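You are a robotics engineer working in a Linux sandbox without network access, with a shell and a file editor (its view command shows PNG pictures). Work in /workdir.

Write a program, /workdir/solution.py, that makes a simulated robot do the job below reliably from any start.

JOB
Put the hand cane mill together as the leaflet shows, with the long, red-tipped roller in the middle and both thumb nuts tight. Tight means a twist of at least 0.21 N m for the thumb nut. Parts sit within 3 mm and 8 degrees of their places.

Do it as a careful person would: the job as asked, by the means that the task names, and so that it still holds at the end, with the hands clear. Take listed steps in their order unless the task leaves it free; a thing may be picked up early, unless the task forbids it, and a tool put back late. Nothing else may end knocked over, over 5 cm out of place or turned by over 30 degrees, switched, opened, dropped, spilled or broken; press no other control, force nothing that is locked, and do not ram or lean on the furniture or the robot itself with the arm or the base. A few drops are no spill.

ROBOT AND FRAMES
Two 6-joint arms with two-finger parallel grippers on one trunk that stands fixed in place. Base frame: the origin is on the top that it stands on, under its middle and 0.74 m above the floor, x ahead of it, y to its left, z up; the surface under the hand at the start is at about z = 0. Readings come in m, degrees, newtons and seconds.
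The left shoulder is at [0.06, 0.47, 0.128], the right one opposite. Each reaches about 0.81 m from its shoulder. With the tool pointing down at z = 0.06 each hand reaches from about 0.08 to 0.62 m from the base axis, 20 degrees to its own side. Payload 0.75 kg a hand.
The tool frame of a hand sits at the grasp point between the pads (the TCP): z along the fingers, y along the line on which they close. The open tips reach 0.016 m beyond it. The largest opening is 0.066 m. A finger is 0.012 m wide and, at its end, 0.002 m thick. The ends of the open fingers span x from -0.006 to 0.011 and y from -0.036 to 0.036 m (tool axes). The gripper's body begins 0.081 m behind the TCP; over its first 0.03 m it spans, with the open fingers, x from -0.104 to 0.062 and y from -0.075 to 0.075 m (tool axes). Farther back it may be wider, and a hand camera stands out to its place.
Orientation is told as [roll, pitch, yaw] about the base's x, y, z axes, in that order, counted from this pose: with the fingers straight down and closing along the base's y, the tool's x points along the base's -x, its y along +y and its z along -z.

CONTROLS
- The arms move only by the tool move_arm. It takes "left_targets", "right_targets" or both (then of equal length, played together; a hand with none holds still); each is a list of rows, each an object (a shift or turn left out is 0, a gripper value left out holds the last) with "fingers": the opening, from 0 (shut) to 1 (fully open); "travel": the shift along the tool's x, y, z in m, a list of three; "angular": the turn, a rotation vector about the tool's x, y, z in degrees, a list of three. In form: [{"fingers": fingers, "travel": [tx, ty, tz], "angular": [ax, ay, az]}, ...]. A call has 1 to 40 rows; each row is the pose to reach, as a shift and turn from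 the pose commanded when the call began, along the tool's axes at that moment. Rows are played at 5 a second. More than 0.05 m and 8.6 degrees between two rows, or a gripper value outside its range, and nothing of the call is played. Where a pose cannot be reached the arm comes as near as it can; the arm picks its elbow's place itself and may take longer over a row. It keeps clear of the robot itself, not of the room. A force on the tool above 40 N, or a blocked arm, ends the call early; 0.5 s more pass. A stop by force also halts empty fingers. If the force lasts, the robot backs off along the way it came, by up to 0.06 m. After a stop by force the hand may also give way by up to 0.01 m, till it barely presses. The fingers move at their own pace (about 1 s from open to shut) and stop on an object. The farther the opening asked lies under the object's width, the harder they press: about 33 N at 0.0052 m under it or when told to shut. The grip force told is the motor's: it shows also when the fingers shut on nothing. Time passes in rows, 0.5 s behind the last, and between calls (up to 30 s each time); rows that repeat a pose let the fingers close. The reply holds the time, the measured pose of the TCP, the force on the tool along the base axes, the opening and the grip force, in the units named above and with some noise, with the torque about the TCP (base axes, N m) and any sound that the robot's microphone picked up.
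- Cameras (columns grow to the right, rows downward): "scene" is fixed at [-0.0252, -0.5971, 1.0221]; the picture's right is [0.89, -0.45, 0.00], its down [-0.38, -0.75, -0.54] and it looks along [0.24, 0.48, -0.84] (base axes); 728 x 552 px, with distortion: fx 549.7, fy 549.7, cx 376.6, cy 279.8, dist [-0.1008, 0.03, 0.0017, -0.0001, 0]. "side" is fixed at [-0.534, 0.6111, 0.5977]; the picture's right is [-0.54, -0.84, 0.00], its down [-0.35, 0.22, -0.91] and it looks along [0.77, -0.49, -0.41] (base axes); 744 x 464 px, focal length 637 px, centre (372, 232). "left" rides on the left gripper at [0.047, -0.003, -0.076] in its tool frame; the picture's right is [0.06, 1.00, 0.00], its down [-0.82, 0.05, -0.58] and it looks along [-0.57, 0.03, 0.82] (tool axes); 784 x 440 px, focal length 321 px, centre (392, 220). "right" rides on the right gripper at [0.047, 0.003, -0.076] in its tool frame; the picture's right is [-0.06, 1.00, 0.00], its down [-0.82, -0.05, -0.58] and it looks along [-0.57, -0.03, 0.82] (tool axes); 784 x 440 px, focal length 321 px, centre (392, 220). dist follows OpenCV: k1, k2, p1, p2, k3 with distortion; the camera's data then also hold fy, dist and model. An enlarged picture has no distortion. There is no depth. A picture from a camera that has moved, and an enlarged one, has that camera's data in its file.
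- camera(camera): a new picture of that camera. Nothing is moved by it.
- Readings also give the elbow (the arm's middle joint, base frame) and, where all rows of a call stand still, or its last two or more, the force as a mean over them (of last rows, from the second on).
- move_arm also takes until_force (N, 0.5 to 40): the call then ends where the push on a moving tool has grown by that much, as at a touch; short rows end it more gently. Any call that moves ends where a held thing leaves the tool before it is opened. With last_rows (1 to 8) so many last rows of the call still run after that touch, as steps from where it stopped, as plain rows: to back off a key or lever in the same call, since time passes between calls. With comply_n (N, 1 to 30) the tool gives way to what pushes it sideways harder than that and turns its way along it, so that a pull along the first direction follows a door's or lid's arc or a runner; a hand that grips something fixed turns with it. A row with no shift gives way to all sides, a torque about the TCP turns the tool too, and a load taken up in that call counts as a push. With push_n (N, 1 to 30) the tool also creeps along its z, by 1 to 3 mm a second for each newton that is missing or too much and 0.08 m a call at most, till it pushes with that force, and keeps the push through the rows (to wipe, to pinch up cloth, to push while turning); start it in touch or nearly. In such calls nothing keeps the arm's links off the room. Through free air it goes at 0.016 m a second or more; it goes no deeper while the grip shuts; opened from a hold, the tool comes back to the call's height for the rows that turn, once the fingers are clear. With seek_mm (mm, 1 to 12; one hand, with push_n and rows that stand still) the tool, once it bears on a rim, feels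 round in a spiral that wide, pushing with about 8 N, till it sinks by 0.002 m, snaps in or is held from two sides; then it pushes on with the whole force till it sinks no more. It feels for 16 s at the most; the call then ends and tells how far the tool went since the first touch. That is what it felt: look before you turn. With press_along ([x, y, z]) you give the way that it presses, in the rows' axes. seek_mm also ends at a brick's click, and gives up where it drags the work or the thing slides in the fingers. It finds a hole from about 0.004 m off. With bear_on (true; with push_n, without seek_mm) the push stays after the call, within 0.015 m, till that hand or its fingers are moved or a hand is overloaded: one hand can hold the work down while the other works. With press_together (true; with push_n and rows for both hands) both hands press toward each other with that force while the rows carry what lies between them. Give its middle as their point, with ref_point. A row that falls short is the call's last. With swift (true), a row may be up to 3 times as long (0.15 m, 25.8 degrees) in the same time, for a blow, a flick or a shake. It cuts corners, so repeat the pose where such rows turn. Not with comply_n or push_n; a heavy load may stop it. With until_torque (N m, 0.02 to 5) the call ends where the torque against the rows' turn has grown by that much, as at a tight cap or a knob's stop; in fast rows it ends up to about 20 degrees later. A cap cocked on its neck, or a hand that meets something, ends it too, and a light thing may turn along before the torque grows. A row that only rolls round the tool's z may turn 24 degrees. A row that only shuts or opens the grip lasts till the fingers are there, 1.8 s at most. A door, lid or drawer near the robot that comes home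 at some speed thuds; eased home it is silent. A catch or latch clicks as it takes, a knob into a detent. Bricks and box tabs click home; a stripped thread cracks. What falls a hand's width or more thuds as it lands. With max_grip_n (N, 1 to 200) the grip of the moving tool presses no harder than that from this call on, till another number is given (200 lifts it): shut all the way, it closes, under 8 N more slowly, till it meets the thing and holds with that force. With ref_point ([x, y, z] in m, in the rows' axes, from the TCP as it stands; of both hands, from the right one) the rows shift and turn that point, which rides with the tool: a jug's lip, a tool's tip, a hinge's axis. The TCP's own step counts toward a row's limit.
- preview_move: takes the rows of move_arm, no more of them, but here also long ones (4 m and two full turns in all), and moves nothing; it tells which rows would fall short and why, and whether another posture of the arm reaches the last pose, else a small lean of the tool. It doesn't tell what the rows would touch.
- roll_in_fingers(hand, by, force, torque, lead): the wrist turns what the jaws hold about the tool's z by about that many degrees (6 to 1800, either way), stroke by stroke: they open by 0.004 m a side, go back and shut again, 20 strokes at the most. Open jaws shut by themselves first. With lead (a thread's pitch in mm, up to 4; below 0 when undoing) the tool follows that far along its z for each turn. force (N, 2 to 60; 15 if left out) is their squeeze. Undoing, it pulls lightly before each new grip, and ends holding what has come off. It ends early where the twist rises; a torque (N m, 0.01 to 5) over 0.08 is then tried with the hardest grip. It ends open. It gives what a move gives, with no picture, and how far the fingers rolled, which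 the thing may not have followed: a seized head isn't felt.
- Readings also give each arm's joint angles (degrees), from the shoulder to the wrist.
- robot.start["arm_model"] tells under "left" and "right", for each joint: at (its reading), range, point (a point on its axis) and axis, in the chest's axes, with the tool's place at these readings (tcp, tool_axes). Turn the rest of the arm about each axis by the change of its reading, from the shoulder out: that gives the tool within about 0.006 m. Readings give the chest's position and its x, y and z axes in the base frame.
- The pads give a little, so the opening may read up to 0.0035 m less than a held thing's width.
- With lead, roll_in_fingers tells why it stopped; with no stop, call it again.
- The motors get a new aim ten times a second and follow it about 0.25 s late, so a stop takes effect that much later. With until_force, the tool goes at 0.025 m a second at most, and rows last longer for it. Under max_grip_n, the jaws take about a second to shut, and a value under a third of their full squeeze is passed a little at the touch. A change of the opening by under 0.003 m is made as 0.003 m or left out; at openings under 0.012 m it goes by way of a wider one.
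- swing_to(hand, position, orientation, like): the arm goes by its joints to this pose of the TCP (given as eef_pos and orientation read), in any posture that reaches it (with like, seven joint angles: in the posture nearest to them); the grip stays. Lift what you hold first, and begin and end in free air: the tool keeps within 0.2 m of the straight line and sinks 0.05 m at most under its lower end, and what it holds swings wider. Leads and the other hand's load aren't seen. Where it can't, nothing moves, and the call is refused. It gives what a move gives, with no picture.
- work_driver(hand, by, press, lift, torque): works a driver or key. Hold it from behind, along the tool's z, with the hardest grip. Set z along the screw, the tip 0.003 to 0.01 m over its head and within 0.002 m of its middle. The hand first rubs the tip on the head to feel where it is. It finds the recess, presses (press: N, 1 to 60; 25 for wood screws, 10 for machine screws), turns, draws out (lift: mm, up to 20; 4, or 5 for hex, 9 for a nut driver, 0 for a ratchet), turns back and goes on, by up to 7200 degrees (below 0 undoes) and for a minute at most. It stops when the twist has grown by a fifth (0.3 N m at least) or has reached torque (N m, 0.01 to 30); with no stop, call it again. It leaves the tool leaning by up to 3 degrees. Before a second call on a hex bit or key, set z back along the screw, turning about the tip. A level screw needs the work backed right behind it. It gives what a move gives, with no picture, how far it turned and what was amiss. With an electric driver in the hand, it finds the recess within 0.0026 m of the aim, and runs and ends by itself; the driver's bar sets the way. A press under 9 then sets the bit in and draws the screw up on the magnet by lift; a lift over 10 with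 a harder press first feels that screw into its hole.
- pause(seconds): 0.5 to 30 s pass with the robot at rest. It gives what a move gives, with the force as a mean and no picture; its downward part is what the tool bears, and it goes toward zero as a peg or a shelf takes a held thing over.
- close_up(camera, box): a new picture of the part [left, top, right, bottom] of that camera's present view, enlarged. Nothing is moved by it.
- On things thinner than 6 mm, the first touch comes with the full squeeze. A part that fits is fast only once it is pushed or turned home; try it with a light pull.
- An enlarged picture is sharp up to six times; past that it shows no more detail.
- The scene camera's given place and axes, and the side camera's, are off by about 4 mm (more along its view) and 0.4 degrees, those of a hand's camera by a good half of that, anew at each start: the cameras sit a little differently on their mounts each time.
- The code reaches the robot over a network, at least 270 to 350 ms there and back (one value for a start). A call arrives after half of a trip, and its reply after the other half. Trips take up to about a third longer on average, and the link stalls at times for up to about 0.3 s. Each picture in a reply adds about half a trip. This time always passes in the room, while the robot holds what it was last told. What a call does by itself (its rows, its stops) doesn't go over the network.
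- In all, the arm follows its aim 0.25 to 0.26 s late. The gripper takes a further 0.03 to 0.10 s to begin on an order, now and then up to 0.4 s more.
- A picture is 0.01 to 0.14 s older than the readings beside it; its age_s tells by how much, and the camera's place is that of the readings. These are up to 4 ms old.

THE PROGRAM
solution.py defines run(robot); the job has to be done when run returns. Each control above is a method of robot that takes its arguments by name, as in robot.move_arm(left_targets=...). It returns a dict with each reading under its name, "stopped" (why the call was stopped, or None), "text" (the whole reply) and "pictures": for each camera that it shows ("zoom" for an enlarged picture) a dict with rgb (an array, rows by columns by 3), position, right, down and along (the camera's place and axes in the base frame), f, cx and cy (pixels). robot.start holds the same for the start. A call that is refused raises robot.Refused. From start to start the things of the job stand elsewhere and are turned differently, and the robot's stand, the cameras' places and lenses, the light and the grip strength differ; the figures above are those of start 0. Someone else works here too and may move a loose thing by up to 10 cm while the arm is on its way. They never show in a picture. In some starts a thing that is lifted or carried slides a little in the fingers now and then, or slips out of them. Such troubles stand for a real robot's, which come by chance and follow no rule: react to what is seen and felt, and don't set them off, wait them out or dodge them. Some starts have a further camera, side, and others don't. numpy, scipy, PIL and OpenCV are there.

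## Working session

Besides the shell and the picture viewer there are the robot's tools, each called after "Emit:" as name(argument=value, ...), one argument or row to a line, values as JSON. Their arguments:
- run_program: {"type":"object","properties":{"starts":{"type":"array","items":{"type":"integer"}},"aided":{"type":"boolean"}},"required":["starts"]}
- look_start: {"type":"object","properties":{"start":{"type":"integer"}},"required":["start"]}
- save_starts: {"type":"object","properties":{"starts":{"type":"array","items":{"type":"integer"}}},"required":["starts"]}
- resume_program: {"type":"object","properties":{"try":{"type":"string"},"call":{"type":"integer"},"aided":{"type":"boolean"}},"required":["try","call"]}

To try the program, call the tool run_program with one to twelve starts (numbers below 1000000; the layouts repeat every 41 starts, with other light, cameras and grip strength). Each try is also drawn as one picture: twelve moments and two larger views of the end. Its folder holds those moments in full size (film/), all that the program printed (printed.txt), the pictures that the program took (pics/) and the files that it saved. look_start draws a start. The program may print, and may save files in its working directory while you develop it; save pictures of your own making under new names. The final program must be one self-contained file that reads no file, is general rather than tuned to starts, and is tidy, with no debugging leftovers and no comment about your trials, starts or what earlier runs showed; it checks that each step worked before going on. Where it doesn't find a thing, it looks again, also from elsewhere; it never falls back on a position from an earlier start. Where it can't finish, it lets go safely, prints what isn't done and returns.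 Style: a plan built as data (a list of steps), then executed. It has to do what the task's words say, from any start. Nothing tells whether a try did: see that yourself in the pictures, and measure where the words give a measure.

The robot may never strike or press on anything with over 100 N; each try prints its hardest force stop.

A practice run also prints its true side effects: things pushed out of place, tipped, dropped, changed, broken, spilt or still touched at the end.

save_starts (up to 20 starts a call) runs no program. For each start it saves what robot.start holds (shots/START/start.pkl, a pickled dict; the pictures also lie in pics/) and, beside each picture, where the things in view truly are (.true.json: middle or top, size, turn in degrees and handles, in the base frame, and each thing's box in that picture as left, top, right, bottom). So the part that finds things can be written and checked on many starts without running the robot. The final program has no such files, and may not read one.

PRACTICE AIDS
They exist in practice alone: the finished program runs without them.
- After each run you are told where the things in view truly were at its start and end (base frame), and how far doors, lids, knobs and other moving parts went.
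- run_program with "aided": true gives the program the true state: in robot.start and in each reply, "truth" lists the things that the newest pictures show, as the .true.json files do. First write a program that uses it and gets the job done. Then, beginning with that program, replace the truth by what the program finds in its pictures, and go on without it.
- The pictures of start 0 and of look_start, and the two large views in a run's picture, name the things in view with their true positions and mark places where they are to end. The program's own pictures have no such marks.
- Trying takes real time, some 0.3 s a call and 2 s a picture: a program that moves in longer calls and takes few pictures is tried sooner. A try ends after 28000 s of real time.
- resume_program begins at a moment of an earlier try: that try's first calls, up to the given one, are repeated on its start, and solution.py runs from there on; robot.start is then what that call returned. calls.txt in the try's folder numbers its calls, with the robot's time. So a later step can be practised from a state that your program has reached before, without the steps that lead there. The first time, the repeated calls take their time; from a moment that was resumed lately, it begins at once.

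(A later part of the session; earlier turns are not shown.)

```bash
cd /workdir; cat src/9_job.py
```

```text
# ---------------------------------------------------------------- the job

@dataclass(frozen=True)
class Place:
    """Where a part goes in the mill."""
    name: str
    kind: Kind
    y: float                # along the mill
    seat: float             # height of the part's underside when it is home
    entry: float            # and when it first has to be lined up
    way: tuple = ((0, 0, 24), (0, 0, 4))    # how it comes there, as offsets from the entry
    turn: float = 0         # about the vertical, against the base
    on_shaft: bool = False
    slack: float = 4        # it may be let go so far above its seat, where the fingertips land
    twiddle: float = 2      # it is turned so far to and fro where it catches


@dataclass
class Hold:
    """How a part was taken up."""
    arm: Arm
    grip: Grip
    origin: Site            # where it lay, if that was on the bare table
    itinerary: Itinerary
    tries: int = 0          # at fitting it in this grip
    mishaps: int = 0
    seen: bool = True       # whether the last look showed it in the hand

    @property
    def pose(self):
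        """Of the part."""
        return self.arm.pose @ self.arm.load.in_hand

    @property
    def present_grip(self):
        return replace(self.grip, pose=inverse(self.arm.load.in_hand), cost=0)

    @property
    def steady(self):
        """Whether the part sits in the fingers much as it was taken."""
        part = self.arm.load
        corners = part.kind.shape.corners
        return distance(apply(self.grip.pose @ part.in_hand, corners), corners).max() < part.kind.play

    @property
    def fit_for_use(self):
        return self.seen and self.tries < 2


ATTEMPTS = 9
EMPTY = 5                   # fingers that shut to less than this hold nothing
HOPS = np.r_[[(0, 0)] * 2, circle(1.6, 4), circle(3.2, 6, phase=45)]
HEX_PLAY = 6.5              # the crank turns so far before its shaft follows
NUT_THREAD = 7.5            # how far a nut has to be screwed down from where it comes to rest
STROKE = 155                # the wrist rolls so far either way
TIGHT_ENOUGH, TWIST_WANTED = 0.26, 0.33     # N m


class Job(Workplace):
    def __init__(self, robot, plan):
        parts = [step.place.kind for step in plan if step.action is Job.fit]
        super().__init__(robot, Counter([BASE, *FURNISHINGS, *parts]))
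        self.robot = robot
        self.troubles = (Trouble, robot.Refused, ValueError)
        self.fitted = {}        # the part in each place that is filled
        self.hold = None
        self.failures = 0       # in the present step

    def attempt(self, step):
        """Carries a step out, trying again after trouble; tells whether it worked."""
        for self.failures in range(ATTEMPTS):
            try:
                if self.failures:
                    self.recover()
                step.action(self, *filter(None, [step.place]))
                return True
            except self.troubles as trouble:
                print(f'Trying to {step.title}: {trouble}')
        return False

    def recover(self):
        """Finds out what the hands still hold, and frees them unless there is hope of going on with it."""
        reply = self.robot.pause(seconds=1)
        for arm in self.arms:
            arm.note(reply)
            if arm.load and arm.gap < EMPTY:
                self.forget(self.release(arm))
            if arm.shut and not arm.load:
                arm.set_gap(arm.gap + 14)
        if self.hold:
            self.hold.mishaps += 1
            if self.hold.mishaps > 2 or not self.hold.itinerary.goal:
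                self.lay_back()

    def give_up(self):
        """Puts down what is held and takes the hands away."""
        with contextlib.suppress(*self.troubles):
            self.recover()
            if self.hold:
                self.lay_back()
        with contextlib.suppress(*self.troubles):
            self.clear_hands()

    # ------------------------------------------------------------ where parts go

    def seat(self, place, above=0):
        return self.base.pose @ shift(0, place.y, place.seat + above) @ spin(Z, place.turn)

    def shaft(self, place):
        return next(part for other, part in self.fitted.items() if other.kind in LOOK_ALIKES and other.y == place.y)

    def goal(self, place):
        turns = np.arange(place.kind.turns) * 360 / place.kind.turns
        if place.kind in (GEAR, CRANK):
            turns = heading(inverse(self.seat(place)) @ self.shaft(place).pose) + 60 * np.arange(6)
        if place.kind is CRANK:
            turns = turns[[np.cos(np.radians(turns)).argmax()]]
        way = [self.base.pose[:3, :3] @ offset + (0, 0, place.entry - place.seat) for offset in place.way]
        return Site(self.seat(place) @ spin(Z, turns), (*way, (0, 0, place.slack - 3)), 47)

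    def measure_shaft(self, place):
        """Finds how the roller that a part goes onto leans and is turned."""
        roller, top = self.shaft(place), self.seat(place, place.entry - place.seat - 8)[:3, 3]
        for slant in (18, 28, 10):
            picture = self.look(self.face(top, (125, 160, 200), slant=slant, anew=slant != 18), but=roller)
            self.world.doubt(roller, spread((0.2, 0.2, 0.3), (1, 1, 5)))
            if self.world.observe(picture, roller, thorough=True).sound:
                return
        raise Trouble('cannot make out the shaft')

    # ------------------------------------------------------------ taking up and putting down

    def choose(self, parts, goal):
        """The part, arm and grip with which a goal is most easily reached; after failures, less surely so."""
        kind = parts[0].kind
        itinerary = Itinerary(kind, goal, self.arms, self.relief(), max(lean(part.pose) for part in parts))
        costs, poses = zip(*(itinerary.costs(table_site(kind, part.pose)) for part in parts))
        totals = itinerary.totals(np.array(costs) + RANDOM.uniform(0, 0.4 * self.failures, np.shape(costs)))
        if totals.min() == np.inf:
            raise Trouble(f'cannot get at a {kind.name}')
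        part, arm, grip = np.unravel_index(totals.argmin(), totals.shape)
        return parts[part], self.arms[arm], kind.grips[grip], poses[part][arm, grip], itinerary

    def spot(self, arm, part):
        """Looks whether a part just before the hand is where it is believed to be."""
        picture = self.look(arm, but=part)
        self.world.doubt(part, ON_TABLE)
        seen = self.world.observe(picture, part, thorough=True, trusting=True).sound
        if not seen:
            self.forget(part)
        return seen

    def pick(self, parts, goal):
        """Takes up one of these parts, after a last look at it."""
        for _ in range(3):
            part, arm, grip, planned, itinerary = self.choose(parts, goal)
            self.go(arm, arm.joints_for(planned @ grip.pose @ shift(z=-BACK_OFF)))
            arm.set_gap(opening(grip))
            if not self.spot(arm, part):
                raise Trouble(f'the {part.kind.name} is not where it was')
            origin = table_site(part.kind, part.pose)
            if alike(pose := nearest(origin.poses, planned), planned, 7, 10):
                break
        else:
            raise Trouble(f'cannot line the hand up with the {part.kind.name}')
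        tool = pose @ grip.pose
        for short, pace in ((22, 8), (5, 5), (0, 3)):
            arm.glide(tool @ shift(z=-short), pace)
        centred = tool @ shift(y=-grip.aside)
        in_hand = shift(y=-(inverse(arm.pose) @ centred)[Y, 3]) @ inverse(arm.pose) @ part.pose
        arm.set_gap(0)
        if abs(arm.gap - grip.width) > 5:
            arm.set_gap(opening(grip))
            arm.back_off()
            self.forget(part)
            raise Trouble(f'missed the {part.kind.name}')
        on_table = apply(pose, part.kind.shape.corners)[:, Z].min() < 3
        self.hold = Hold(arm, replace(grip, pose=inverse(part.pose) @ centred), origin if on_table else None, itinerary)
        arm.load, part.in_hand, part.clarity = part, in_hand, 0
        self.check_load()
        arm.glide(shift(*origin.way[0]) @ tool, 5)
        self.check_load()

    def check_load(self):
        arm = self.hold.arm
        if arm.gap < EMPTY:
            raise Trouble(f'the {arm.load.kind.name} slipped out')
        self.hold.seen = self.world.measure_load(arm.picture(self.arms))

    def bring(self, wanted):
        """Carries the held part to the start of a site's way, or a relay's; gives the site and the pose to end in."""
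        arm, part = self.hold.arm, self.hold.arm.load
        for _ in range(3):
            if not self.hold.steady:
                break
            before = part.in_hand
            site, pose = self.hold.itinerary.next_stop(arm, self.hold.present_grip, wanted)
            self.go(arm, arm.joints_for(shift(*site.way[0]) @ pose @ inverse(before)))
            self.check_load()
            if alike(inverse(before), inverse(part.in_hand), 5, 5):
                return site, pose
        self.lay_back()
        raise Trouble(f'the {part.kind.name} keeps shifting in the fingers')

    def carry(self, pose, pace=5, learn=True):
        """Moves the held part straight to a pose; gives how far from it it ends."""
        arm = self.hold.arm
        arm.glide(pose @ inverse(arm.load.in_hand), pace, learn)
        if arm.gap < EMPTY:
            raise Trouble(f'the {arm.load.kind.name} slipped out')
        return self.hold.pose[:3, 3] - pose[:3, 3]

    def line_up(self, pose):
        """Brings the underside of the held part to a pose as nearly as the joints allow."""
        arm = self.hold.arm
        for _ in range(5):
            tool = pose @ inverse(arm.load.in_hand)
            swing = (self.hold.pose[:3, 3] - arm.pose[:3, 3]) - (pose[:3, 3] - tool[:3, 3])
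            swing *= np.linalg.norm(swing) < 1.5
            miss = self.carry(shift(*-swing) @ pose, 3) - swing
            if np.linalg.norm(miss[:2]) < 0.55 and abs(miss[Z]) < 1.5:
                break

    def release(self, arm):
        part = arm.load
        part.pose = arm.pose @ part.in_hand
        arm.load = part.in_hand = self.hold = None
        return part

    def let_go(self):
        arm, gap = self.hold.arm, opening(self.hold.grip)
        part = self.release(arm)
        arm.set_gap(gap)
        arm.back_off()
        return arm, part

    def put_down(self, pose):
        self.carry(shift(z=12) @ pose)
        self.line_up(shift(z=4) @ pose)
        self.carry(shift(z=-2) @ pose, 1.5, learn=False)
        arm, part = self.let_go()
        part.pose = shift(z=-apply(pose, part.kind.shape.corners)[:, Z].min()) @ pose
        self.spot(arm, part)

    def lay_back(self):
        """Lowers the hand as if the part sat in it as it was taken, so that the table rights it, and lets go."""
        arm, grip = self.hold.arm, self.hold.grip
        tool = self.hold.itinerary.next_stop(arm, grip, self.hold.origin)[1] @ grip.pose
        overhang = max(0, -apply(tool, arm.skin)[:, Z].min())
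        self.go(arm, arm.joints_for(shift(z=overhang + 25) @ tool))
        arm.glide(tool, 4, learn=False)
        part = self.let_go()[1]
        part.pose = tool @ inverse(grip.pose)
        self.forget(part)

    def set_aside(self, part):
        self.pick([part], None)
        self.put_down(self.bring(None)[1])

    def free(self, part, *obstacles):
        """Whether a hand can get at a part."""
        site, relief = table_site(part.kind, part.pose), self.relief(*obstacles)
        return any(np.isfinite(grip_costs(arm, site, part.kind.grips, part.kind, relief)[0]).any() for arm in self.arms)

    def make_room(self):
        """Moves the parts that could not be got at once the mill stands beside them."""
        for kind in (PLATE, NUT, BUSH, GEAR, CRANK):
            for part in self.loose(kind):
                if not self.free(part, (FINISHED_MILL, self.base.pose)) and self.free(part):
                    self.set_aside(part)

    def uncover(self, parts):
        """Sets their nearest neighbours aside till a hand can get at one of these parts."""
        def gap(other):
            return min(distance(other.middle, part.middle) for part in parts)

        for _ in range(3):
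            if any(map(self.free, parts)):
                return
            neighbours = [other for other in self.unfitted() if other not in parts and gap(other) < 130]
            if not (neighbour := next(filter(self.free, sorted(neighbours, key=gap)), None)):
                return
            self.set_aside(neighbour)

    # ------------------------------------------------------------ fitting

    def fit(self, place):
        """Fills a place, unless a part that has gone missing turns out to have dropped into it."""
        part = self.dropped_in(place) or self.put_in(place)
        part.fitted, self.fitted[place] = True, part

    def dropped_in(self, place):
        """After trouble with a part missing, the part that a look finds in the place, if any."""
        if not self.failures or self.hold or not self.missing()[place.kind]:
            return None
        part = self.world.add(Thing(place.kind, self.goal(place).poses[0]))
        try:
            self.confirm(part, self.seat(place))
        except Trouble:
            return None
        return part

    def put_in(self, place):
        """Gets a part to its place, handing it on by way of the table where needed, and puts it in."""
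        if place.on_shaft and not self.hold:
            self.measure_shaft(place)
        for _ in range(8):
            if not self.hold:
                parts = self.loose(place.kind)
                parts = [part for part in parts if distance(part.pose[:2, 3], self.seat(place)[:2, 3]) < 30] or parts
                self.uncover(parts)
                self.pick(parts, self.goal(place))
            goal = self.goal(place)
            site, pose = self.bring(goal if self.hold.fit_for_use else self.hold.origin)
            if site is not goal:
                self.put_down(pose)
            elif self.hold.fit_for_use:
                break
        else:
            raise Trouble(f'cannot get a {place.kind.name} to the mill')
        self.hold.tries += 1
        self.insert(place, pose)
        if place.kind is CRANK:
            self.wind(self.seat(place))
        arm, part = self.let_go()
        if place.kind in (BUSH, GEAR):
            self.press(arm, place)
        self.confirm(part, self.seat(place), arm)
        return part

    def insert(self, place, pose):
        """Lowers the held part home; wherever it catches, lifts it a little and weaves it past."""
        top, aside = place.entry - place.seat, np.zeros(3)
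        for offset in self.goal(place).way[1:-2]:
            self.carry(shift(*offset) @ pose)
        if len(place.way) > 2:
            self.check_load()
        home = nearest(self.goal(place).poses, pose)
        if place.on_shaft:
            aside[:2] = (apply(self.shaft(place).pose, (0, 0, place.entry - ROLLER_SEAT))[0] - home[:3, 3])[:2]

        def level(height, offset):
            return shift(*offset, height) @ shift(*aside * np.clip(height / top, 0, 1)) @ home

        height, grip = top + 4, self.hold.present_grip
        for hop, offset in enumerate(HOPS):
            self.line_up(level(height, offset))
            if hop:
                self.weave(level(height - 1, offset), min(10, height + 3), place.twiddle)
                height = self.hold.pose[Z, 3] - home[Z, 3]
            while True:
                aim = max(height - 11, -4)
                reached = aim + self.carry(level(aim, offset), 2.5, learn=False)[Z]
                if reached < 1.5 or reached > height - 2:
                    break
                height = reached
            self.check_load()
            *miss, height = self.hold.pose[:3, 3] - home[:3, 3]
            if height < place.slack + 2.5 and np.hypot(*miss) < 6 and lean(self.hold.pose) < 8 + 5 * place.on_shaft:
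                return
            if reached < place.slack or not alike(grip.pose, self.hold.present_grip.pose, 7, 18):
                break
            height += 4
        raise Trouble(f'the {place.kind.name} will not go home')

    def weave(self, pose, depth, degrees):
        """Lowers the held part from a pose, moving and turning it to and fro."""
        arm, time = self.hold.arm, np.linspace(0, 1, 31)
        x, y, turn = np.sin(2 * np.pi * np.outer((4, 5, 3), time))
        poses = shift(2.4 * x, 2.4 * y, -depth * time) @ pose @ spin(Z, degrees * turn)
        arm.play(arm.joints_for(poses @ inverse(arm.load.in_hand)), learn=False)

    def wind(self, seat):
        """Turns the held crank to its place, to and fro, so that it and its gear end square on their shaft."""
        arm, start = self.hold.arm, heading(inverse(seat) @ self.hold.pose)
        stops = (start, *math.copysign(HEX_PLAY, start) * np.array((-2.2, 1, 0)))
        for a, b in itertools.pairwise(stops):
            poses = shift(z=1) @ seat @ spin(Z, np.linspace(a, b, int(abs(b - a) / 2.5) + 2))
            arm.play(arm.joints_for(poses @ inverse(arm.load.in_hand)), learn=False)

    def press(self, arm, place):
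        """Pushes a part down its shaft with the fingertips."""
        corners, tool = place.kind.shape.corners, arm.pose
        top = self.seat(place, corners[distance(corners[:, :2], 0) < 20, Z].max())[:3, 3]
        tool[:3, 3] = top - 16 * tool[:3, Z] + (0, 0, FINGERTIP * abs(tool[Z, X]))
        if arm.reaches(shift(z=(12, -7)) @ tool).all():
            arm.glide(shift(z=12) @ tool, 4)
            arm.set_gap(19)
            arm.glide(shift(z=-7) @ tool, 2.5, learn=False)
            arm.glide(shift(z=12) @ tool, 4)
            arm.set_gap(44)
            arm.back_off()

    def confirm(self, part, seat, arm=None):
        """Looks whether a part sits on its seat: with the arm that left it there, then from other sides.

        A part that is only guessed to be there has to show more clearly.
        """
        expected, seen, guessed = shift(*seat[:3, 3]) @ spin(Z, heading(part.pose)), None, arm is None
        for slant in (25, 12) if guessed else (None, 25, 12):
            part.pose = expected
            if slant:
                arm = self.face(part.middle, np.array((130, 180, 240)) + part.kind.shape.radius, slant=slant, anew=True)
            picture = self.look(arm, but=part)
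            self.world.doubt(part, spread((0.7, 0.7, 2.5), (1.5, 1.5, 4)))
            found = self.world.observe(picture, part, thorough=part.fitted or guessed, alone=guessed)
            if found.sound and found.support >= part.kind.seen + 0.12 * guessed:
                seen = part.pose
                if alike(seen, seat if part.kind is CRANK else shift(*seat[:3, 3]) @ spin(Z, heading(seen)), 3.3, 6):
                    return
        if seen is not None:
            part.pose = seen
        elif not part.fitted:
            self.forget(part)
        raise Trouble(f'the {part.kind.name} does not sit as it should')

    def tighten(self, place):
        """Spins a nut down its stud with a light grip, then twists it tight with a firm one."""
        nut, seat = self.fitted[place], self.seat(place, -NUT_THREAD)
        tools = seat @ shift(z=24) @ DOWNWARD @ spin(Z, np.arange(0, 360, 15))
        postures = [(arm, arm.joints_for(tools @ shift(z=-30))) for arm in self.arms]
        arm, joints = min(postures, key=lambda pair: pair[0].strain(pair[1]).min())
        start = np.argmin(np.abs(arm.side * joints[:, 5] + STROKE))
        if not arm.reaches(tools[start]):
            raise Trouble('cannot reach the nut from above')
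        self.go(arm, joints[start])
        arm.set_gap(44)
        for _ in range(2):
            arm.glide(tools[start], 4)
        for _ in range(12):
            if arm.roll_to(0, STROKE, until_torque=0.12, max_grip_n=11) is None:
                break
            arm.roll_to(44, -STROKE)
        arm.roll_to(44, -70)
        friction, twist = arm.roll(44, 10) or 0, 0
        for _ in range(10):
            twist = max(twist, (arm.roll(0, 2.5, max_grip_n=200) or 0) - max(friction, 0))
            if twist > TWIST_WANTED:
                break
        arm.set_gap(44)
        arm.back_off()
        if twist < TIGHT_ENOUGH:
            raise Trouble(f'the nut took only {twist:.2f} N m')
        self.confirm(nut, seat, arm)


@dataclass(frozen=True)
class Step:
    title: str
    action: callable
    place: Place = None


SHAFTS = (('middle', 0, LONG, LONG_ROLLER), ('left', PITCH, SHORT, SHORT_ROLLER),
          ('right', -PITCH, SHORT, SHORT_ROLLER))
STUDS = (('left', STUD_Y), ('right', -STUD_Y))
ROLLERS = [Place(f'{side} roller', kind, y, ROLLER_SEAT, BEARING_TOP, ((-48, y / 10, 22), (0, y / 16, 8), (0, 0, 4)))
           for side, y, kind, _ in SHAFTS]
TUBES = [Place(f'{side} spacer tube', TUBE, y, TUBE_SEAT, STUD_TOP) for side, y in STUDS]
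BRIDGE = Place('bridge plate', PLATE, 0, PLATE_SEAT, STUD_TOP, ((0, 0, 52), (0, 0, 36), (0, 0, 4)), turn=90, slack=1)
NUTS = [Place(f'{side} thumb nut', NUT, y, PLATE_TOP + NUT_THREAD, STUD_TOP) for side, y in STUDS]
BUSHES = [Place(f'{side} bush', BUSH, y, BUSH_SEAT, ROLLER_SEAT + length, on_shaft=True, slack=7)
          for side, y, _, length in SHAFTS]
GEARS = [Place(f'{side} gear', GEAR, y, GEAR_SEAT, ROLLER_SEAT + length, on_shaft=True, twiddle=11)
         for side, y, _, length in SHAFTS]
HANDLE = Place('crank', CRANK, 0, CRANK_SEAT, ROLLER_SEAT + LONG_ROLLER, turn=-90, on_shaft=True, twiddle=11)

PLAN = [
    Step('find the base', Job.find_mill),
    Step('find the parts', Job.survey),
    Step('make room round the mill', Job.make_room),
    *(Step(f'fit the {place.name}', Job.fit, place) for place in (*ROLLERS, *TUBES, BRIDGE)),
    *(Step(f'{verb} the {place.name}', action, place)
      for place in NUTS for verb, action in (('fit', Job.fit), ('tighten', Job.tighten))),
    *(Step(f'fit the {place.name}', Job.fit, place) for place in (*BUSHES, *GEARS, HANDLE)),
    Step('take the hands away', Job.clear_hands),
]


def run(robot):
    job = Job(robot, PLAN)
    for index, step in enumerate(PLAN):
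        if not job.attempt(step):
            job.give_up()
            print('Not done:', '; '.join(left.title for left in PLAN[index:]))
            return
    print('The mill is together.')
```

```bash
cd /workdir; cat src/7_planning.py src/3_vision.py
```

```text
# ---------------------------------------------------------------- planning

TIGHT, ROOMY, WIDE = 2, 7, 18   # margins round obstacles


class Relief:
    """The height of all that stands on the table; things not yet found may reach up to `unknown`."""
    CELL, CORNER, CELLS = 2, np.array([-300, -1200]), np.array([650, 1200])

    def __init__(self, solids, unknown=0):
        self.height, self.unknown, self.levels = np.zeros(self.CELLS, np.float32), unknown, {}
        for shape, pose in solids:
            for box, height in self.tops(shape, pose.round(3).tobytes()):
                self.height[box] = np.maximum(self.height[box], height)

    @classmethod
    def tops(cls, shape, pose_bytes):
        """For each solid of a shape, the cells under it and its height over them."""
        pose = np.frombuffer(pose_bytes).reshape(4, 4)
        back, tops = inverse(pose), []
        for solid, planes in zip(shape.solids, shape.planes):
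            cells = cls.cells(apply(pose, solid.points))
            box = tuple(slice(low, high + 1) for low, high in zip(cells.min(0), cells.max(0)))
            places = np.moveaxis(np.mgrid[box], 0, -1) * cls.CELL + cls.CORNER
            enter, leave = pierce(planes, apply(back, np.insert(places, Z, 2000, -1)), -back[:3, Z])
            tops.append((box, np.where(leave > enter, 2000 - enter, 0).reshape(places.shape[:2])))
        return tops

    @classmethod
    def cells(cls, points):
        return np.clip(((points[..., :2] - cls.CORNER) / cls.CELL + 0.5).astype(int), 0, cls.CELLS - 1)

    def clearances(self, points, *margins):
        """For each margin and set of points, how far the lowest is above things grown by the margin."""
        cells = self.cells(points) @ (self.CELLS[Y], 1)
        for margin in margins:
            if margin not in self.levels:
                disc = cv2.getStructuringElement(cv2.MORPH_ELLIPSE, (2 * round(margin / self.CELL) + 1,) * 2)
                self.levels[margin] = cv2.dilate(self.height, disc).ravel() + (WIDE if margin == WIDE else 0.3)
        return [(points[..., Z] - self.levels[margin][cells]).min(-1) for margin in margins]

    def touches(self, points, margin):
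        return self.clearances(points, margin)[0] < 0

    def floor(self, spots):
        """Height of the level ground at each spot."""
        return cv2.morphologyEx(self.height, cv2.MORPH_OPEN, np.ones((9, 9), np.uint8))[tuple(self.cells(spots).T)]

    def room(self, spots):
        """How far each spot is from anything."""
        room = cv2.distanceTransform((self.height < 1).astype(np.uint8), cv2.DIST_L2, 5)
        return room[tuple(self.cells(spots).T)] * self.CELL


def forearm_points(arm, joints):
    """Points along the underside of the forearm."""
    elbow, wrist, _ = arm.links(joints)
    share = np.linspace(0, 1, 8)[:, None]
    line = elbow[..., None, :3, 3] * share + wrist[..., None, :3, 3] * (1 - share)
    return line + arm.shoulder[:3, 3] - (0, 0, 25)


def opening(grip):
    return min(FULL_GAP, grip.width + 18)


@dataclass(eq=False)
class Site:
    """Where a part lies or is to go."""
    poses: np.ndarray       # of the part, all as good as each other
    way: tuple              # offsets through which it is carried there, or away backwards
    max_tilt: float = 53

    @property
    def track(self):
        """The way, with more points where it runs sideways."""
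        legs = [np.linspace(a, b, int(distance(a[:2], b[:2]) / 12) + 1, endpoint=False)
                for a, b in itertools.pairwise(self.way)]
        return np.concatenate([*legs, self.way[-1:]])


def table_site(kind, pose):
    return Site(pose @ spin(Z, np.arange(kind.turns) * 360 / kind.turns), ((0, 0, 32), (0, 0, 0)))


def grip_costs(arm, site, holds, kind, relief):
    """For each grip, how awkward it is at a site (infinite if impossible), and the site's best pose."""
    tools = site.poses[:, None] @ np.array([grip.pose for grip in holds])
    tilt, slope = 180 - lean(tools), np.abs(90 - lean(tools, Y))
    costs = (tilt / kind.easy_tilt) ** 2 + (slope / 10) ** 2 + [grip.cost for grip in holds]
    for bump in arm.bumps:
        costs += 4 * ((distance(tools[..., :3, 3], bump[:3, 3]) < 45) & (tools[..., :3, Z] @ bump[:3, Z] > 0.94))
    swings = lean(site.poses)[:, None] > [grip.max_lean for grip in holds]
    costs[(tilt > site.max_tilt) | (slope > 25) | swings] = np.inf
    ways = np.stack([shift(*offset) @ tools for offset in site.track]
                    + [shift(*site.way[-1]) @ tools @ shift(z=-BACK_OFF * share) for share in (0.4, 1)], 2)
    usable, joints = np.isfinite(costs), np.zeros(ways.shape[:3] + (6,))
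    joints[usable] = arm.joints_for(ways[usable])
    costs += (0.5 * arm.strain(joints).max(2) + 0.05 * (joints[..., 0, 5] / 90) ** 2
              + (np.maximum(60 - joints[..., 2].min(2), 0) / 14) ** 2)
    costs[~(np.ptp(joints[..., 5], axis=2) < 90) | np.isnan(costs)] = np.inf
    for column, grip in enumerate(holds):
        skin, unchecked = hand_skin(opening(grip), 7), np.isfinite(costs[:, column])
        while unchecked[row := costs[:, column].argmin()]:
            points, unchecked[row] = apply(ways[row, column], skin), False
            forearm = forearm_points(arm, joints[row, column])
            if relief.touches(points, TIGHT).any() or relief.touches(forearm, WIDE).any():
                costs[row, column] = np.inf
            else:
                costs[row, column] += 0.6 * relief.touches(points[:, skin[:, Z] < 0], ROOMY).any()
                costs[row, column] += arm.crowding(joints[row, column, -3], skin)
    return costs.min(0), site.poses[costs.argmin(0)]


def relay_sites(kind, rests, arms, relief):
    """Free places where a part can be put down, to be taken by the other hand or another way."""
    spots = np.mgrid[130:520:10, -520:521:10].reshape(2, -1).T
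    room, offsets = relief.room(spots), np.array([spots - arm.shoulder[:2, 3] for arm in arms])
    reach, waist = np.linalg.norm(offsets, axis=2), np.abs(np.degrees(np.arctan2(offsets[..., Y], offsets[..., X])))
    shared = (np.maximum(reach - 520, 0) + 8 * np.maximum(waist - 71, 0)).max(0)
    own = np.abs(reach - 420) + 3 * np.maximum(waist - 45, 0)
    sites = []
    for rest in rests:
        size = sweep(kind, rest)
        turns = range(0, 360, 30) if 1 < lean(rest) < 179 or kind.turns < 6 else (0,)
        for demerit, count in ((shared, 6 if len(turns) == 1 else 3), (own[0], 1), (own[1], 1)):
            order = np.argsort(demerit - 1.5 * np.minimum(room - size, 45))
            order = order[room[order] > size + 12]
            for spot in spots[order[thinned(spots[order], 45, count)]]:
                sites += [table_site(kind, shift(*spot) @ spin(Z, turn) @ rest) for turn in turns]
    return sites


HANDING_ON = 1.2    # cost of putting a part down and taking it again


class Itinerary:
    """What it costs to get a part to a goal, straight or by way of the table; with no goal, to any free place."""

    def __init__(self, kind, goal, arms, relief, present_lean):
        self.kind, self.goal, self.arms, self.relief = kind, goal, arms, relief
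        self.rests = (IDENTITY, *resting(kind.shape, *(angle for angle in (90, 180) if angle < present_lean + 70)))

    def costs(self, site):
        """For each arm and grip, the cost of holding the part at a site, and its best pose there."""
        costs, poses = zip(*(grip_costs(arm, site, self.kind.grips, self.kind, self.relief) for arm in self.arms))
        return np.array(costs), np.array(poses)

    def direct(self):
        """The cost of fitting it, for each arm and grip."""
        return self.costs(self.goal)[0] if self.goal else np.full((len(self.arms), len(self.kind.grips)), np.inf)

    def relays(self):
        """Sites on the table, the costs of each arm and grip there, and the cost from there on."""
        sites = relay_sites(self.kind, self.rests, self.arms, self.relief)
        table = np.array([self.direct] + [self.costs(site)[0] for site in sites])
        onward = np.r_[0, np.full(len(sites), np.inf if self.goal else 0)]
        for _ in range(3 if self.goal else 0):
            onward[1:] = HANDING_ON + (table[1:] + (table + onward[:, None, None]).min(0)).min((1, 2))
        return sites, table[1:], onward[1:]

    def totals(self, start):
        """The cost of the whole way, given that of holding the part first, for each arm and grip."""
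        if (start + self.direct).min() < start.min() + HANDING_ON:
            return start + self.direct
        _, table, onward = self.relays
        return start + np.minimum(self.direct, (table + onward[:, None, None]).min(0, initial=np.inf))

    def next_stop(self, arm, grip, wanted):
        """The site to which a part in this grip had best go, the one wanted or a relay, and its pose there.

        A part that has slid far up the fingers is let go a little above the table.
        """
        def option(site, onward=0):
            costs, poses = grip_costs(arm, site, [grip], self.kind, self.relief)
            return costs[0] + onward, site, poses[0]

        best = option(wanted) if wanted else (np.inf,)
        for bearable, drop in ((HANDING_ON, 0), (1e9, 6), (1e9, 12)):
            if best[0] > bearable:
                sites, _, onward = self.relays
                sites = [replace(site, poses=shift(z=drop) @ site.poses) for site in sites]
                best = min([best, *map(option, sites, np.minimum(onward, 99))], key=lambda option: option[0])
        if best[0] == np.inf:
            raise Trouble(f'nowhere to put the {self.kind.name}')
        return best[1:]


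def route(arm, goal, relief):
    """Postures through which the arm, with what it holds, gets clear to the goal posture."""
    skin, hand = arm.skin, len(hand_skin(round(arm.gap), 14))

    def length(a, b):
        return np.linalg.norm((b - a) * JOINT_LEVER, axis=-1)

    def price(a, b):
        count = int(length(a, b) / 10) + 1
        joints = a + (b - a) * ((np.arange(count) + 0.5) / count)[:, None]
        points = apply(arm.pose_at(joints), skin)
        tight, roomy, wide = np.less(relief.clearances(points, TIGHT, ROOMY, WIDE), 0)
        lowest = points[:, :hand, Z].min(1)
        risk = (1000 * tight + 15 * roomy + 5 * wide + 15 * relief.touches(forearm_points(arm, joints), WIDE)
                + 0.8 * (lowest < 160) + 30 * (lowest < relief.unknown))
        return length(a, b) * (1 + risk.mean()) + 25

    def vias(end):
        tool, waist = arm.pose_at(end), spin(Z, arm.side * end[0])
        poses = [shift(*(tool[:3, 3] + waist[:3, :3] @ (-inward, 0, up))) @ waist @ spin(Y, -tilt) @ waist.T
                 @ shift(*-tool[:3, 3]) @ tool for up, inward, tilt in
                 itertools.product((0, 35, 75, 125, 180), (0, 50, 110, 180), (0, 22))][1:]
        joints = arm.joints_for(np.array(poses))
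        joints = joints[np.isfinite(arm.strain(joints))]
        return [(end, 0)] + [(via, price(end, via)) for via in joints]

    pairs = sorted(((first[1] + last[1] + length(first[0], last[0]), first, last)
                    for first, last in itertools.product(vias(arm.joints), vias(goal))), key=lambda pair: pair[0])
    hemmed_in = relief.touches(apply(arm.pose, skin), TIGHT)
    best, best_price = None, np.inf if hemmed_in else 7000 + pairs[0][0] + 2 * length(arm.joints, goal)
    for bound, (first, out), (last, back) in pairs[:400]:
        if bound > best_price:
            break
        total = out + back + price(first, last)
        if total < best_price:
            best, best_price = [first] * bool(out) + [last] * bool(back) + [goal], total
    if best is None:
        raise Trouble(f'no free way for the {arm.name} arm')
    return best


def viewpoint(arm, point, relief, ranges, slant=15, roll=None, anew=False):
    """Cost and posture of the best view of a point, about `slant` off the vertical, if asked from a new side."""
    yaw, tilt, reach = np.array(list(itertools.product(range(0, 360, 15), (-20, 0, 15, 30, 45), ranges))).T
    spot = arm.mount[:3, 3] + reach[:, None] * spin(Y, -14)[:3, Z]
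    turn = spin(Z, yaw + RANDOM.uniform(0, 15)) @ spin(Y, tilt) @ DOWNWARD
    turn = np.concatenate([turn, turn @ spin(Z, 180), turn @ spin(Z, 90), turn @ spin(Z, -90)])
    tools = shift(*point) @ turn @ np.tile(shift(*-spot.T), (4, 1, 1))
    joints = arm.joints_for(tools)
    costs = (arm.strain(joints) + ((180 - lean(tools @ spin(Y, -14)) - slant) / 20) ** 2
             + np.tile(reach / ranges[0], 4) + np.linalg.norm((joints - arm.joints) * JOINT_LEVER, axis=1) / 600)
    if anew:
        costs += 3 * (distance((tools @ arm.mount)[:, :3, 3], (arm.pose @ arm.mount)[:3, 3]) < 0.4 * reach.min())
    if roll is not None:
        costs += ((joints[:, 5] - roll) / 25) ** 2
    costs[~(tools[:, Z, 3] > relief.unknown + 16 + WIDE) | np.isnan(costs)] = np.inf
    for i in np.argsort(costs)[:min(60, np.isfinite(costs).sum())]:
        points = np.r_[apply(tools[i], hand_skin(FULL_GAP, 14)), forearm_points(arm, joints[i])]
        if not relief.touches(points, WIDE):
            return costs[i], joints[i]
    return np.inf, None
# ---------------------------------------------------------------- matching shapes to pictures

class Picture:
    """A picture without distortion, and what is known of where it was taken."""

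    def __init__(self, camera, data, blockers=()):
        self.camera, self.blockers = camera, list(blockers)     # (shape, pose) in the camera's frame
        self.rgb, self.focal = data['rgb'], float(data['f'])
        self.centre = np.array([data['cx'], data['cy']]) - 0.5
        self.size = np.array(self.rgb.shape[1::-1])
        self.read_pose = read_camera_pose(data)
        if data.get('dist') is not None:
            matrix = np.array([[self.focal, 0, self.centre[0]],
                               [0, data.get('fy', self.focal), self.centre[1]], [0, 0, 1]])
            self.rgb = cv2.undistort(self.rgb, matrix, np.array(data['dist']))

    @property
    def view(self):
        """The pose from which it was truly taken."""
        return self.camera.view(self.read_pose)

    def view_rates(self):
        """How that pose changes with each of the camera's errors."""
        view = self.view
        return np.column_stack([twist_from(view, self.camera.view(self.read_pose, change)) / 1e-5
                                for change in 1e-5 * np.eye(len(self.camera.errors))])

    def pixels(self, points):
        """Where points, given in the camera's frame, appear."""
        return self.centre + self.focal * points[..., :2] / np.maximum(points[..., 2:], 1e-3)

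    def shows(self, points, border=3):
        pixels = self.pixels(points)
        return (points[..., Z] > 20) & ((pixels > border) & (pixels < self.size - 1 - border)).all(-1)

    def tinted(self, hue):
        """1 where the picture has about this hue, else 0."""
        hues, saturation, _ = cv2.split(cv2.cvtColor(self.rgb.astype(np.float32), cv2.COLOR_RGB2HSV))
        return ((np.abs((hues - hue + 180) % 360 - 180) < 18) & (saturation > 0.3)).astype(np.float32)


def read_camera_pose(data):
    u, _, v = np.linalg.svd(np.column_stack([data['right'], data['down'], data['along']]))
    pose = shift(*np.multiply(data['position'], 1000))
    pose[:3, :3] = u @ v
    return pose


@functools.lru_cache(maxsize=2)
class Edges:
    """The edges in a picture."""

    def __init__(self, picture):
        level = cv2.GaussianBlur(20 * np.sqrt(picture.rgb.astype(np.float32) + 8), (0, 0), 1)
        self.slope_x = cv2.Scharr(level, -1, 1, 0, scale=1 / 32)
        self.slope_y = cv2.Scharr(level, -1, 0, 1, scale=1 / 32)
        xx, yy, xy = (cv2.transform(a * b, np.ones((1, 3))) for a, b in (
            (self.slope_x, self.slope_x), (self.slope_y, self.slope_y), (self.slope_x, self.slope_y)))
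        self.noise = max(0.5, math.sqrt(np.median((xx + yy)[::4, ::4])))
        self.fields = {1: np.dstack([xx - yy, 2 * xy]) / (xx + yy + 9 * self.noise ** 2)[..., None]}
        self.clear = np.ones(xx.shape, np.float32)  # where the robot does not block the view
        for shape, pose in picture.blockers:
            for solid in shape.solids * (shape in (FINGER, PALM, LIMB)):
                corners = apply(pose, solid.points)
                if corners[:, Z].min() > 0:
                    cv2.fillConvexPoly(self.clear, cv2.convexHull(picture.pixels(corners).astype(np.int32)), 0)

    def field(self, blur):
        """Edge directions as vectors at twice their angle, smeared over `blur` pixels."""
        if blur not in self.fields:
            smeared = cv2.GaussianBlur(self.fields[1], (0, 0), 0.9 * blur) * (0.6 * blur)
            self.fields[blur] = smeared / np.sqrt(1 + smeared[..., :1] ** 2 + smeared[..., 1:] ** 2)
        return self.fields[blur]

    def snap(self, pixels, normals, reach):
        """How far along each normal the likeliest edge lies, and how clear it is."""
        steps = np.arange(-int(2 * reach + 2), int(2 * reach + 2) + 0.1, 0.5)
        tangents = normals[:, ::-1] * (1, -1)
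        probes = pixels[:, None] + steps[:, None] * normals[:, None]
        x, y = (sum(sample(slope, probes + aside * tangents[:, None]) for aside in (-1.5, 0, 1.5)) / 3
                for slope in (self.slope_x, self.slope_y))
        across, along = (np.linalg.norm(x * way[:, :1, None] + y * way[:, 1:, None], axis=2)
                         for way in (normals, tangents))
        inner = across[:, 1:-1]
        strength = np.maximum(inner - 1.5 * along[:, 1:-1] - 0.3 * self.noise, 0)
        clarity = (inner >= across[:, :-2]) * (inner > across[:, 2:]) * strength / (strength + 2 * self.noise)
        row, best = np.arange(len(pixels)), np.argmax(clarity * np.exp(-0.5 * (steps[1:-1] / reach) ** 2), 1)
        a, b, c = (across[row, best + i] for i in range(3))
        return steps[best + 1] + 0.25 * np.clip((a - c) / np.minimum(a - 2 * b + c, -1e-6), -1, 1), clarity[row, best]


def sample(image, pixels):
    return cv2.remap(image, np.ascontiguousarray(pixels, np.float32), None, cv2.INTER_LINEAR)


def doubled(normals):
    x, y = normals[..., 0], normals[..., 1]
    return np.stack([x * x - y * y, 2 * x * y], -1)


def hidden(points, things):
    """Which points lie behind one of the (shape, pose) pairs; all is in the camera's frame."""
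    lengths = np.linalg.norm(points, axis=1)
    covered = np.zeros(len(points), bool)
    for shape, pose in things:
        middle = apply(pose, shape.middle)[0]
        near = np.flatnonzero(~covered & (middle @ middle - (points @ middle / lengths) ** 2 < shape.radius ** 2))
        if len(near):
            back = inverse(pose)
            rays = points[near] @ back[:3, :3].T
            for planes in shape.planes:
                enter, leave = pierce(planes, back[:3, 3], rays)
                covered[near] |= (np.minimum(leave, 1) - np.maximum(enter, 0)) * lengths[near] > 0.3
    return covered


class Outline:
    """The edges of a shape that should show in a picture, if it has about the given pose."""

    def __init__(self, picture, shape, pose, blockers, count):
        marks = shape.edges(inverse(pose)[:3, 3])
        points = apply(pose, marks[:, :3])
        ends = apply(pose, marks[:, :3] + EDGE_STEP * marks[:, 3:6])
        lengths = distance(picture.pixels(points), picture.pixels(ends)) * picture.shows(points)
        self.spacing = max(2.5, lengths.sum() / count / 2)
        tally = np.floor(np.cumsum(np.minimum(lengths / self.spacing, 1)) + 1e-6)
        chosen = np.flatnonzero(np.diff(tally, prepend=0) > 0)
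        self.marks = marks[chosen[~hidden(points[chosen], [(shape, pose), *blockers])]]
        self.picture, self.weights = picture, self.marks[:, 6]
        self.length = self.weights.sum() * self.spacing

    def project(self, pose):
        """Pixels and normals of the edges, and how the pixels move with a twist of the pose."""
        points = apply(pose, self.marks[:, :3])
        pixels = self.picture.pixels(points)
        tangents = self.picture.pixels(points + 0.01 * self.marks[:, 3:6] @ pose[:3, :3].T) - pixels
        normals = tangents[:, ::-1] * (-1, 1) / (np.linalg.norm(tangents, axis=1, keepdims=True) + 1e-12)
        rates = np.concatenate([np.tile(np.eye(2), (len(points), 1, 1)),
                                -points[:, :2, None] / points[:, 2:, None]], 2)
        rates *= self.picture.focal / points[:, 2:, None]
        return pixels, normals, np.concatenate([rates, np.cross((points - pose[:3, 3])[:, None], rates)], 2)

    def search(self, pose, root):
        """The best few guesses, coarse to fine; a guess g stands for the twist root @ g."""
        pixels, normals, rates = self.project(pose)
        rates = rates @ root
        across = np.einsum('ni,nik->nk', normals, rates)
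        metric = across.T @ across / len(pixels) + 1e-9 * np.eye(6)
        if np.trace(metric) < 1:
            return np.zeros((1, 6))
        wanted = (doubled(normals) * self.weights[:, None] / self.weights.sum()).astype(np.float32).ravel()
        rates, pixels = rates.reshape(-1, 6).T.astype(np.float32), pixels.astype(np.float32).ravel()
        coarsest = int(2 ** np.clip(round(math.log2(np.trace(metric) / 16) / 2), 0, 3))
        count = 4 * np.prod(np.sqrt(1 + 16 * np.linalg.eigvalsh(metric) / coarsest ** 2))
        guesses = np.r_[np.zeros((1, 6)), 1.2 * RANDOM.normal(size=(int(np.clip(count, 300, 12000)), 6))]
        for blur in [b for b in (8, 8, 4, 4, 2, 2, 1, 1) if b <= coarsest]:
            probes = (guesses.astype(np.float32) @ rates + pixels).reshape(len(guesses), -1, 2)
            scores = sample(Edges(self.picture).field(blur), probes).reshape(len(guesses), -1) @ wanted
            front = guesses[np.argsort(ODDNESS * (guesses ** 2).sum(1) - scores)[:150]]
            best = front[thinned(front @ np.linalg.cholesky(metric), 1.2 * blur, 12)]
            jitter = np.linalg.cholesky(inverse(4 * np.eye(6) + 4 * metric / blur ** 2))
            children = np.repeat(best, 900 // len(best), 0)
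            guesses = np.r_[best, children + RANDOM.normal(size=children.shape) @ jitter.T]
        return best[:3]

    def refine(self, pose, root, guess, reaches):
        """Least squares on the nearest edges; gives the guess, its information and its support."""
        coarse = max(1, self.picture.focal / np.median(apply(pose, self.marks[:, :3])[:, Z]) / 6)
        for reach in coarse * np.array(reaches):
            pixels, normals, rates = self.project(nudge(pose, root @ guess))
            rates = np.einsum('ni,nik->nk', normals, rates)
            offsets, clarity = Edges(self.picture).snap(pixels, normals, reach)
            found = self.weights * clarity * np.clip(1 - (offsets / reach / 2) ** 2, 0, 1) ** 2
            weighted = rates.T * found * min(1, self.spacing / 5) * (reaches[-1] / reach) ** 2
            information = weighted @ rates
            guess = guess + np.linalg.solve(root.T @ information @ root + np.eye(6),
                                            root.T @ weighted @ offsets - guess)
        return guess, information, found.sum() / self.weights.sum()


ODDNESS = 0.004     # support that a match forfeits per squared standard deviation


def thinned(points, apart, count):
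    """Indices of the first points that keep their distance from all earlier ones."""
    free, chosen = np.ones(len(points), bool), []
    while free.any() and len(chosen) < count:
        chosen.append(free.argmax())
        free &= distance(points, points[chosen[-1]]) > apart
    return chosen


@dataclass
class Match:
    kind: Kind
    pose: np.ndarray                # in the camera's frame
    information: np.ndarray = None
    support: float = 0              # share of the expected edges that are there
    surprise: float = 0             # standard deviations from what was expected
    length: float = 0               # pixels of expected edge

    @property
    def merit(self):
        return self.support - ODDNESS * self.surprise ** 2

    @property
    def sound(self):
        return self.support >= self.kind.seen and self.surprise < 4.5 and self.length > 50


def match(picture, kind, pose, covariance, blockers):
    """Fits a thing that is expected at a pose in the camera's frame."""
    root = np.linalg.cholesky(covariance + 1e-10 * np.eye(6))
    outline = Outline(picture, kind.shape, pose, blockers, 160)
    if len(outline.marks) < 12:
        return Match(kind, pose)
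    fits = [outline.refine(pose, root, guess, (1.5, 1, 0.8)) for guess in outline.search(pose, root)]
    guess = max(fits, key=lambda fit: fit[2] - ODDNESS * fit[0] @ fit[0])[0]
    outline = Outline(picture, kind.shape, nudge(pose, root @ guess), blockers, 320)
    if len(outline.marks) < 12:
        return Match(kind, pose)
    guess, information, support = outline.refine(pose, root, guess, (1.5, 1.2, 1, 0.8, 0.8))
    return Match(kind, nudge(pose, root @ guess), information, support, np.linalg.norm(guess), outline.length)


def sphere_points(count):
    height = np.linspace(-1, 1, 2 * count + 1)[1::2]
    angle = np.arange(count) * np.pi * (3 - math.sqrt(5))
    return np.c_[np.sqrt(1 - height ** 2)[:, None] * np.c_[np.cos(angle), np.sin(angle)], height]


DIRECTIONS = sphere_points(160)


@functools.cache
def sketch(shape, direction):
    """A few edge marks that show from one of the DIRECTIONS; long parallel edges get less than their share."""
    eye = shape.middle + max(450, 3 * shape.radius) * DIRECTIONS[direction]
    marks = np.r_[shape.edges(eye), shape.grain]
    marks = marks[~hidden(marks[:, :3] - eye, [(shape, shift(*-eye))])]
    share = marks[:, 6] * np.linalg.norm(np.cross(marks[:, 3:6], DIRECTIONS[direction]), axis=1)
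    parallel = np.abs(marks[:, 3:6] @ DIRECTIONS.T).argmax(1)
    tally = np.cumsum(share / np.sqrt(np.maximum(np.bincount(parallel, share), 0.12 * share.sum()))[parallel])
    count = int(np.clip(share.sum() / 8, 36, 70))
    return marks[np.searchsorted(tally, (np.arange(count) + 0.5) / count * tally[-1])].astype(np.float32)


def batches(rows, size):
    return (rows[start:start + size] for start in range(0, len(rows), size))


def rough_fits(picture, shape, poses, slack):
    """How well the picture bears out each of many poses, to within `slack` mm, and the share that shows."""
    eyes = -np.einsum('nji,nj->ni', poses[:, :3, :3], poses[:, :3, 3]) - shape.middle
    levels = np.clip(np.log2(slack * picture.focal / np.linalg.norm(eyes, axis=1)), 0, 3).round().astype(int)
    keys = 4 * (eyes @ DIRECTIONS.T).argmax(1) + levels
    edges, scores, shares = Edges(picture), np.zeros(len(poses)), np.zeros(len(poses))
    for key in np.unique(keys):
        marks = sketch(shape, key // 4)
        for rows in batches(np.flatnonzero(keys == key), 1000):
            frames = poses[rows, :3].swapaxes(0, 1).astype(np.float32)
            x, y, z = frames[..., :3] @ marks[:, :3].T + frames[..., 3:]
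            dx, dy, dz = frames[..., :3] @ marks[:, 3:6].T
            z = np.maximum(z, 1)
            x, y = x / z, y / z
            dx, dy = dx - x * dz, dy - y * dz
            pixels = cv2.merge([picture.focal * side + float(centre) for side, centre in zip((x, y), picture.centre)])
            (cosine, sine), clear = cv2.split(sample(edges.field(2 ** (key % 4)), pixels)), sample(edges.clear, pixels)
            agreement = (cosine * (dy * dy - dx * dx) - 2 * sine * dx * dy) / (dx * dx + dy * dy + 1e-6)
            scores[rows], shares[rows] = (clear * agreement).mean(1), clear.mean(1)
    return scores, shares


def leaders(shape, poses, scores, apart, count):
    """The best poses that differ clearly from each other."""
    best = poses[np.argsort(-scores)[:4000]]
    ends = shape.corners[[shape.corners[:, Z].argmin(), shape.corners[:, Z].argmax()]] * (0, 0, 1)
    if np.ptp(shape.corners[:, X]) > 2 * np.ptp(shape.corners[:, Y]) or shape.radius > 100:
        ends = shape.corners[[shape.corners[:, X].argmin(), shape.corners[:, X].argmax()]]
    return best[thinned(apply(best, ends).reshape(len(best), -1), apart, count)]
```

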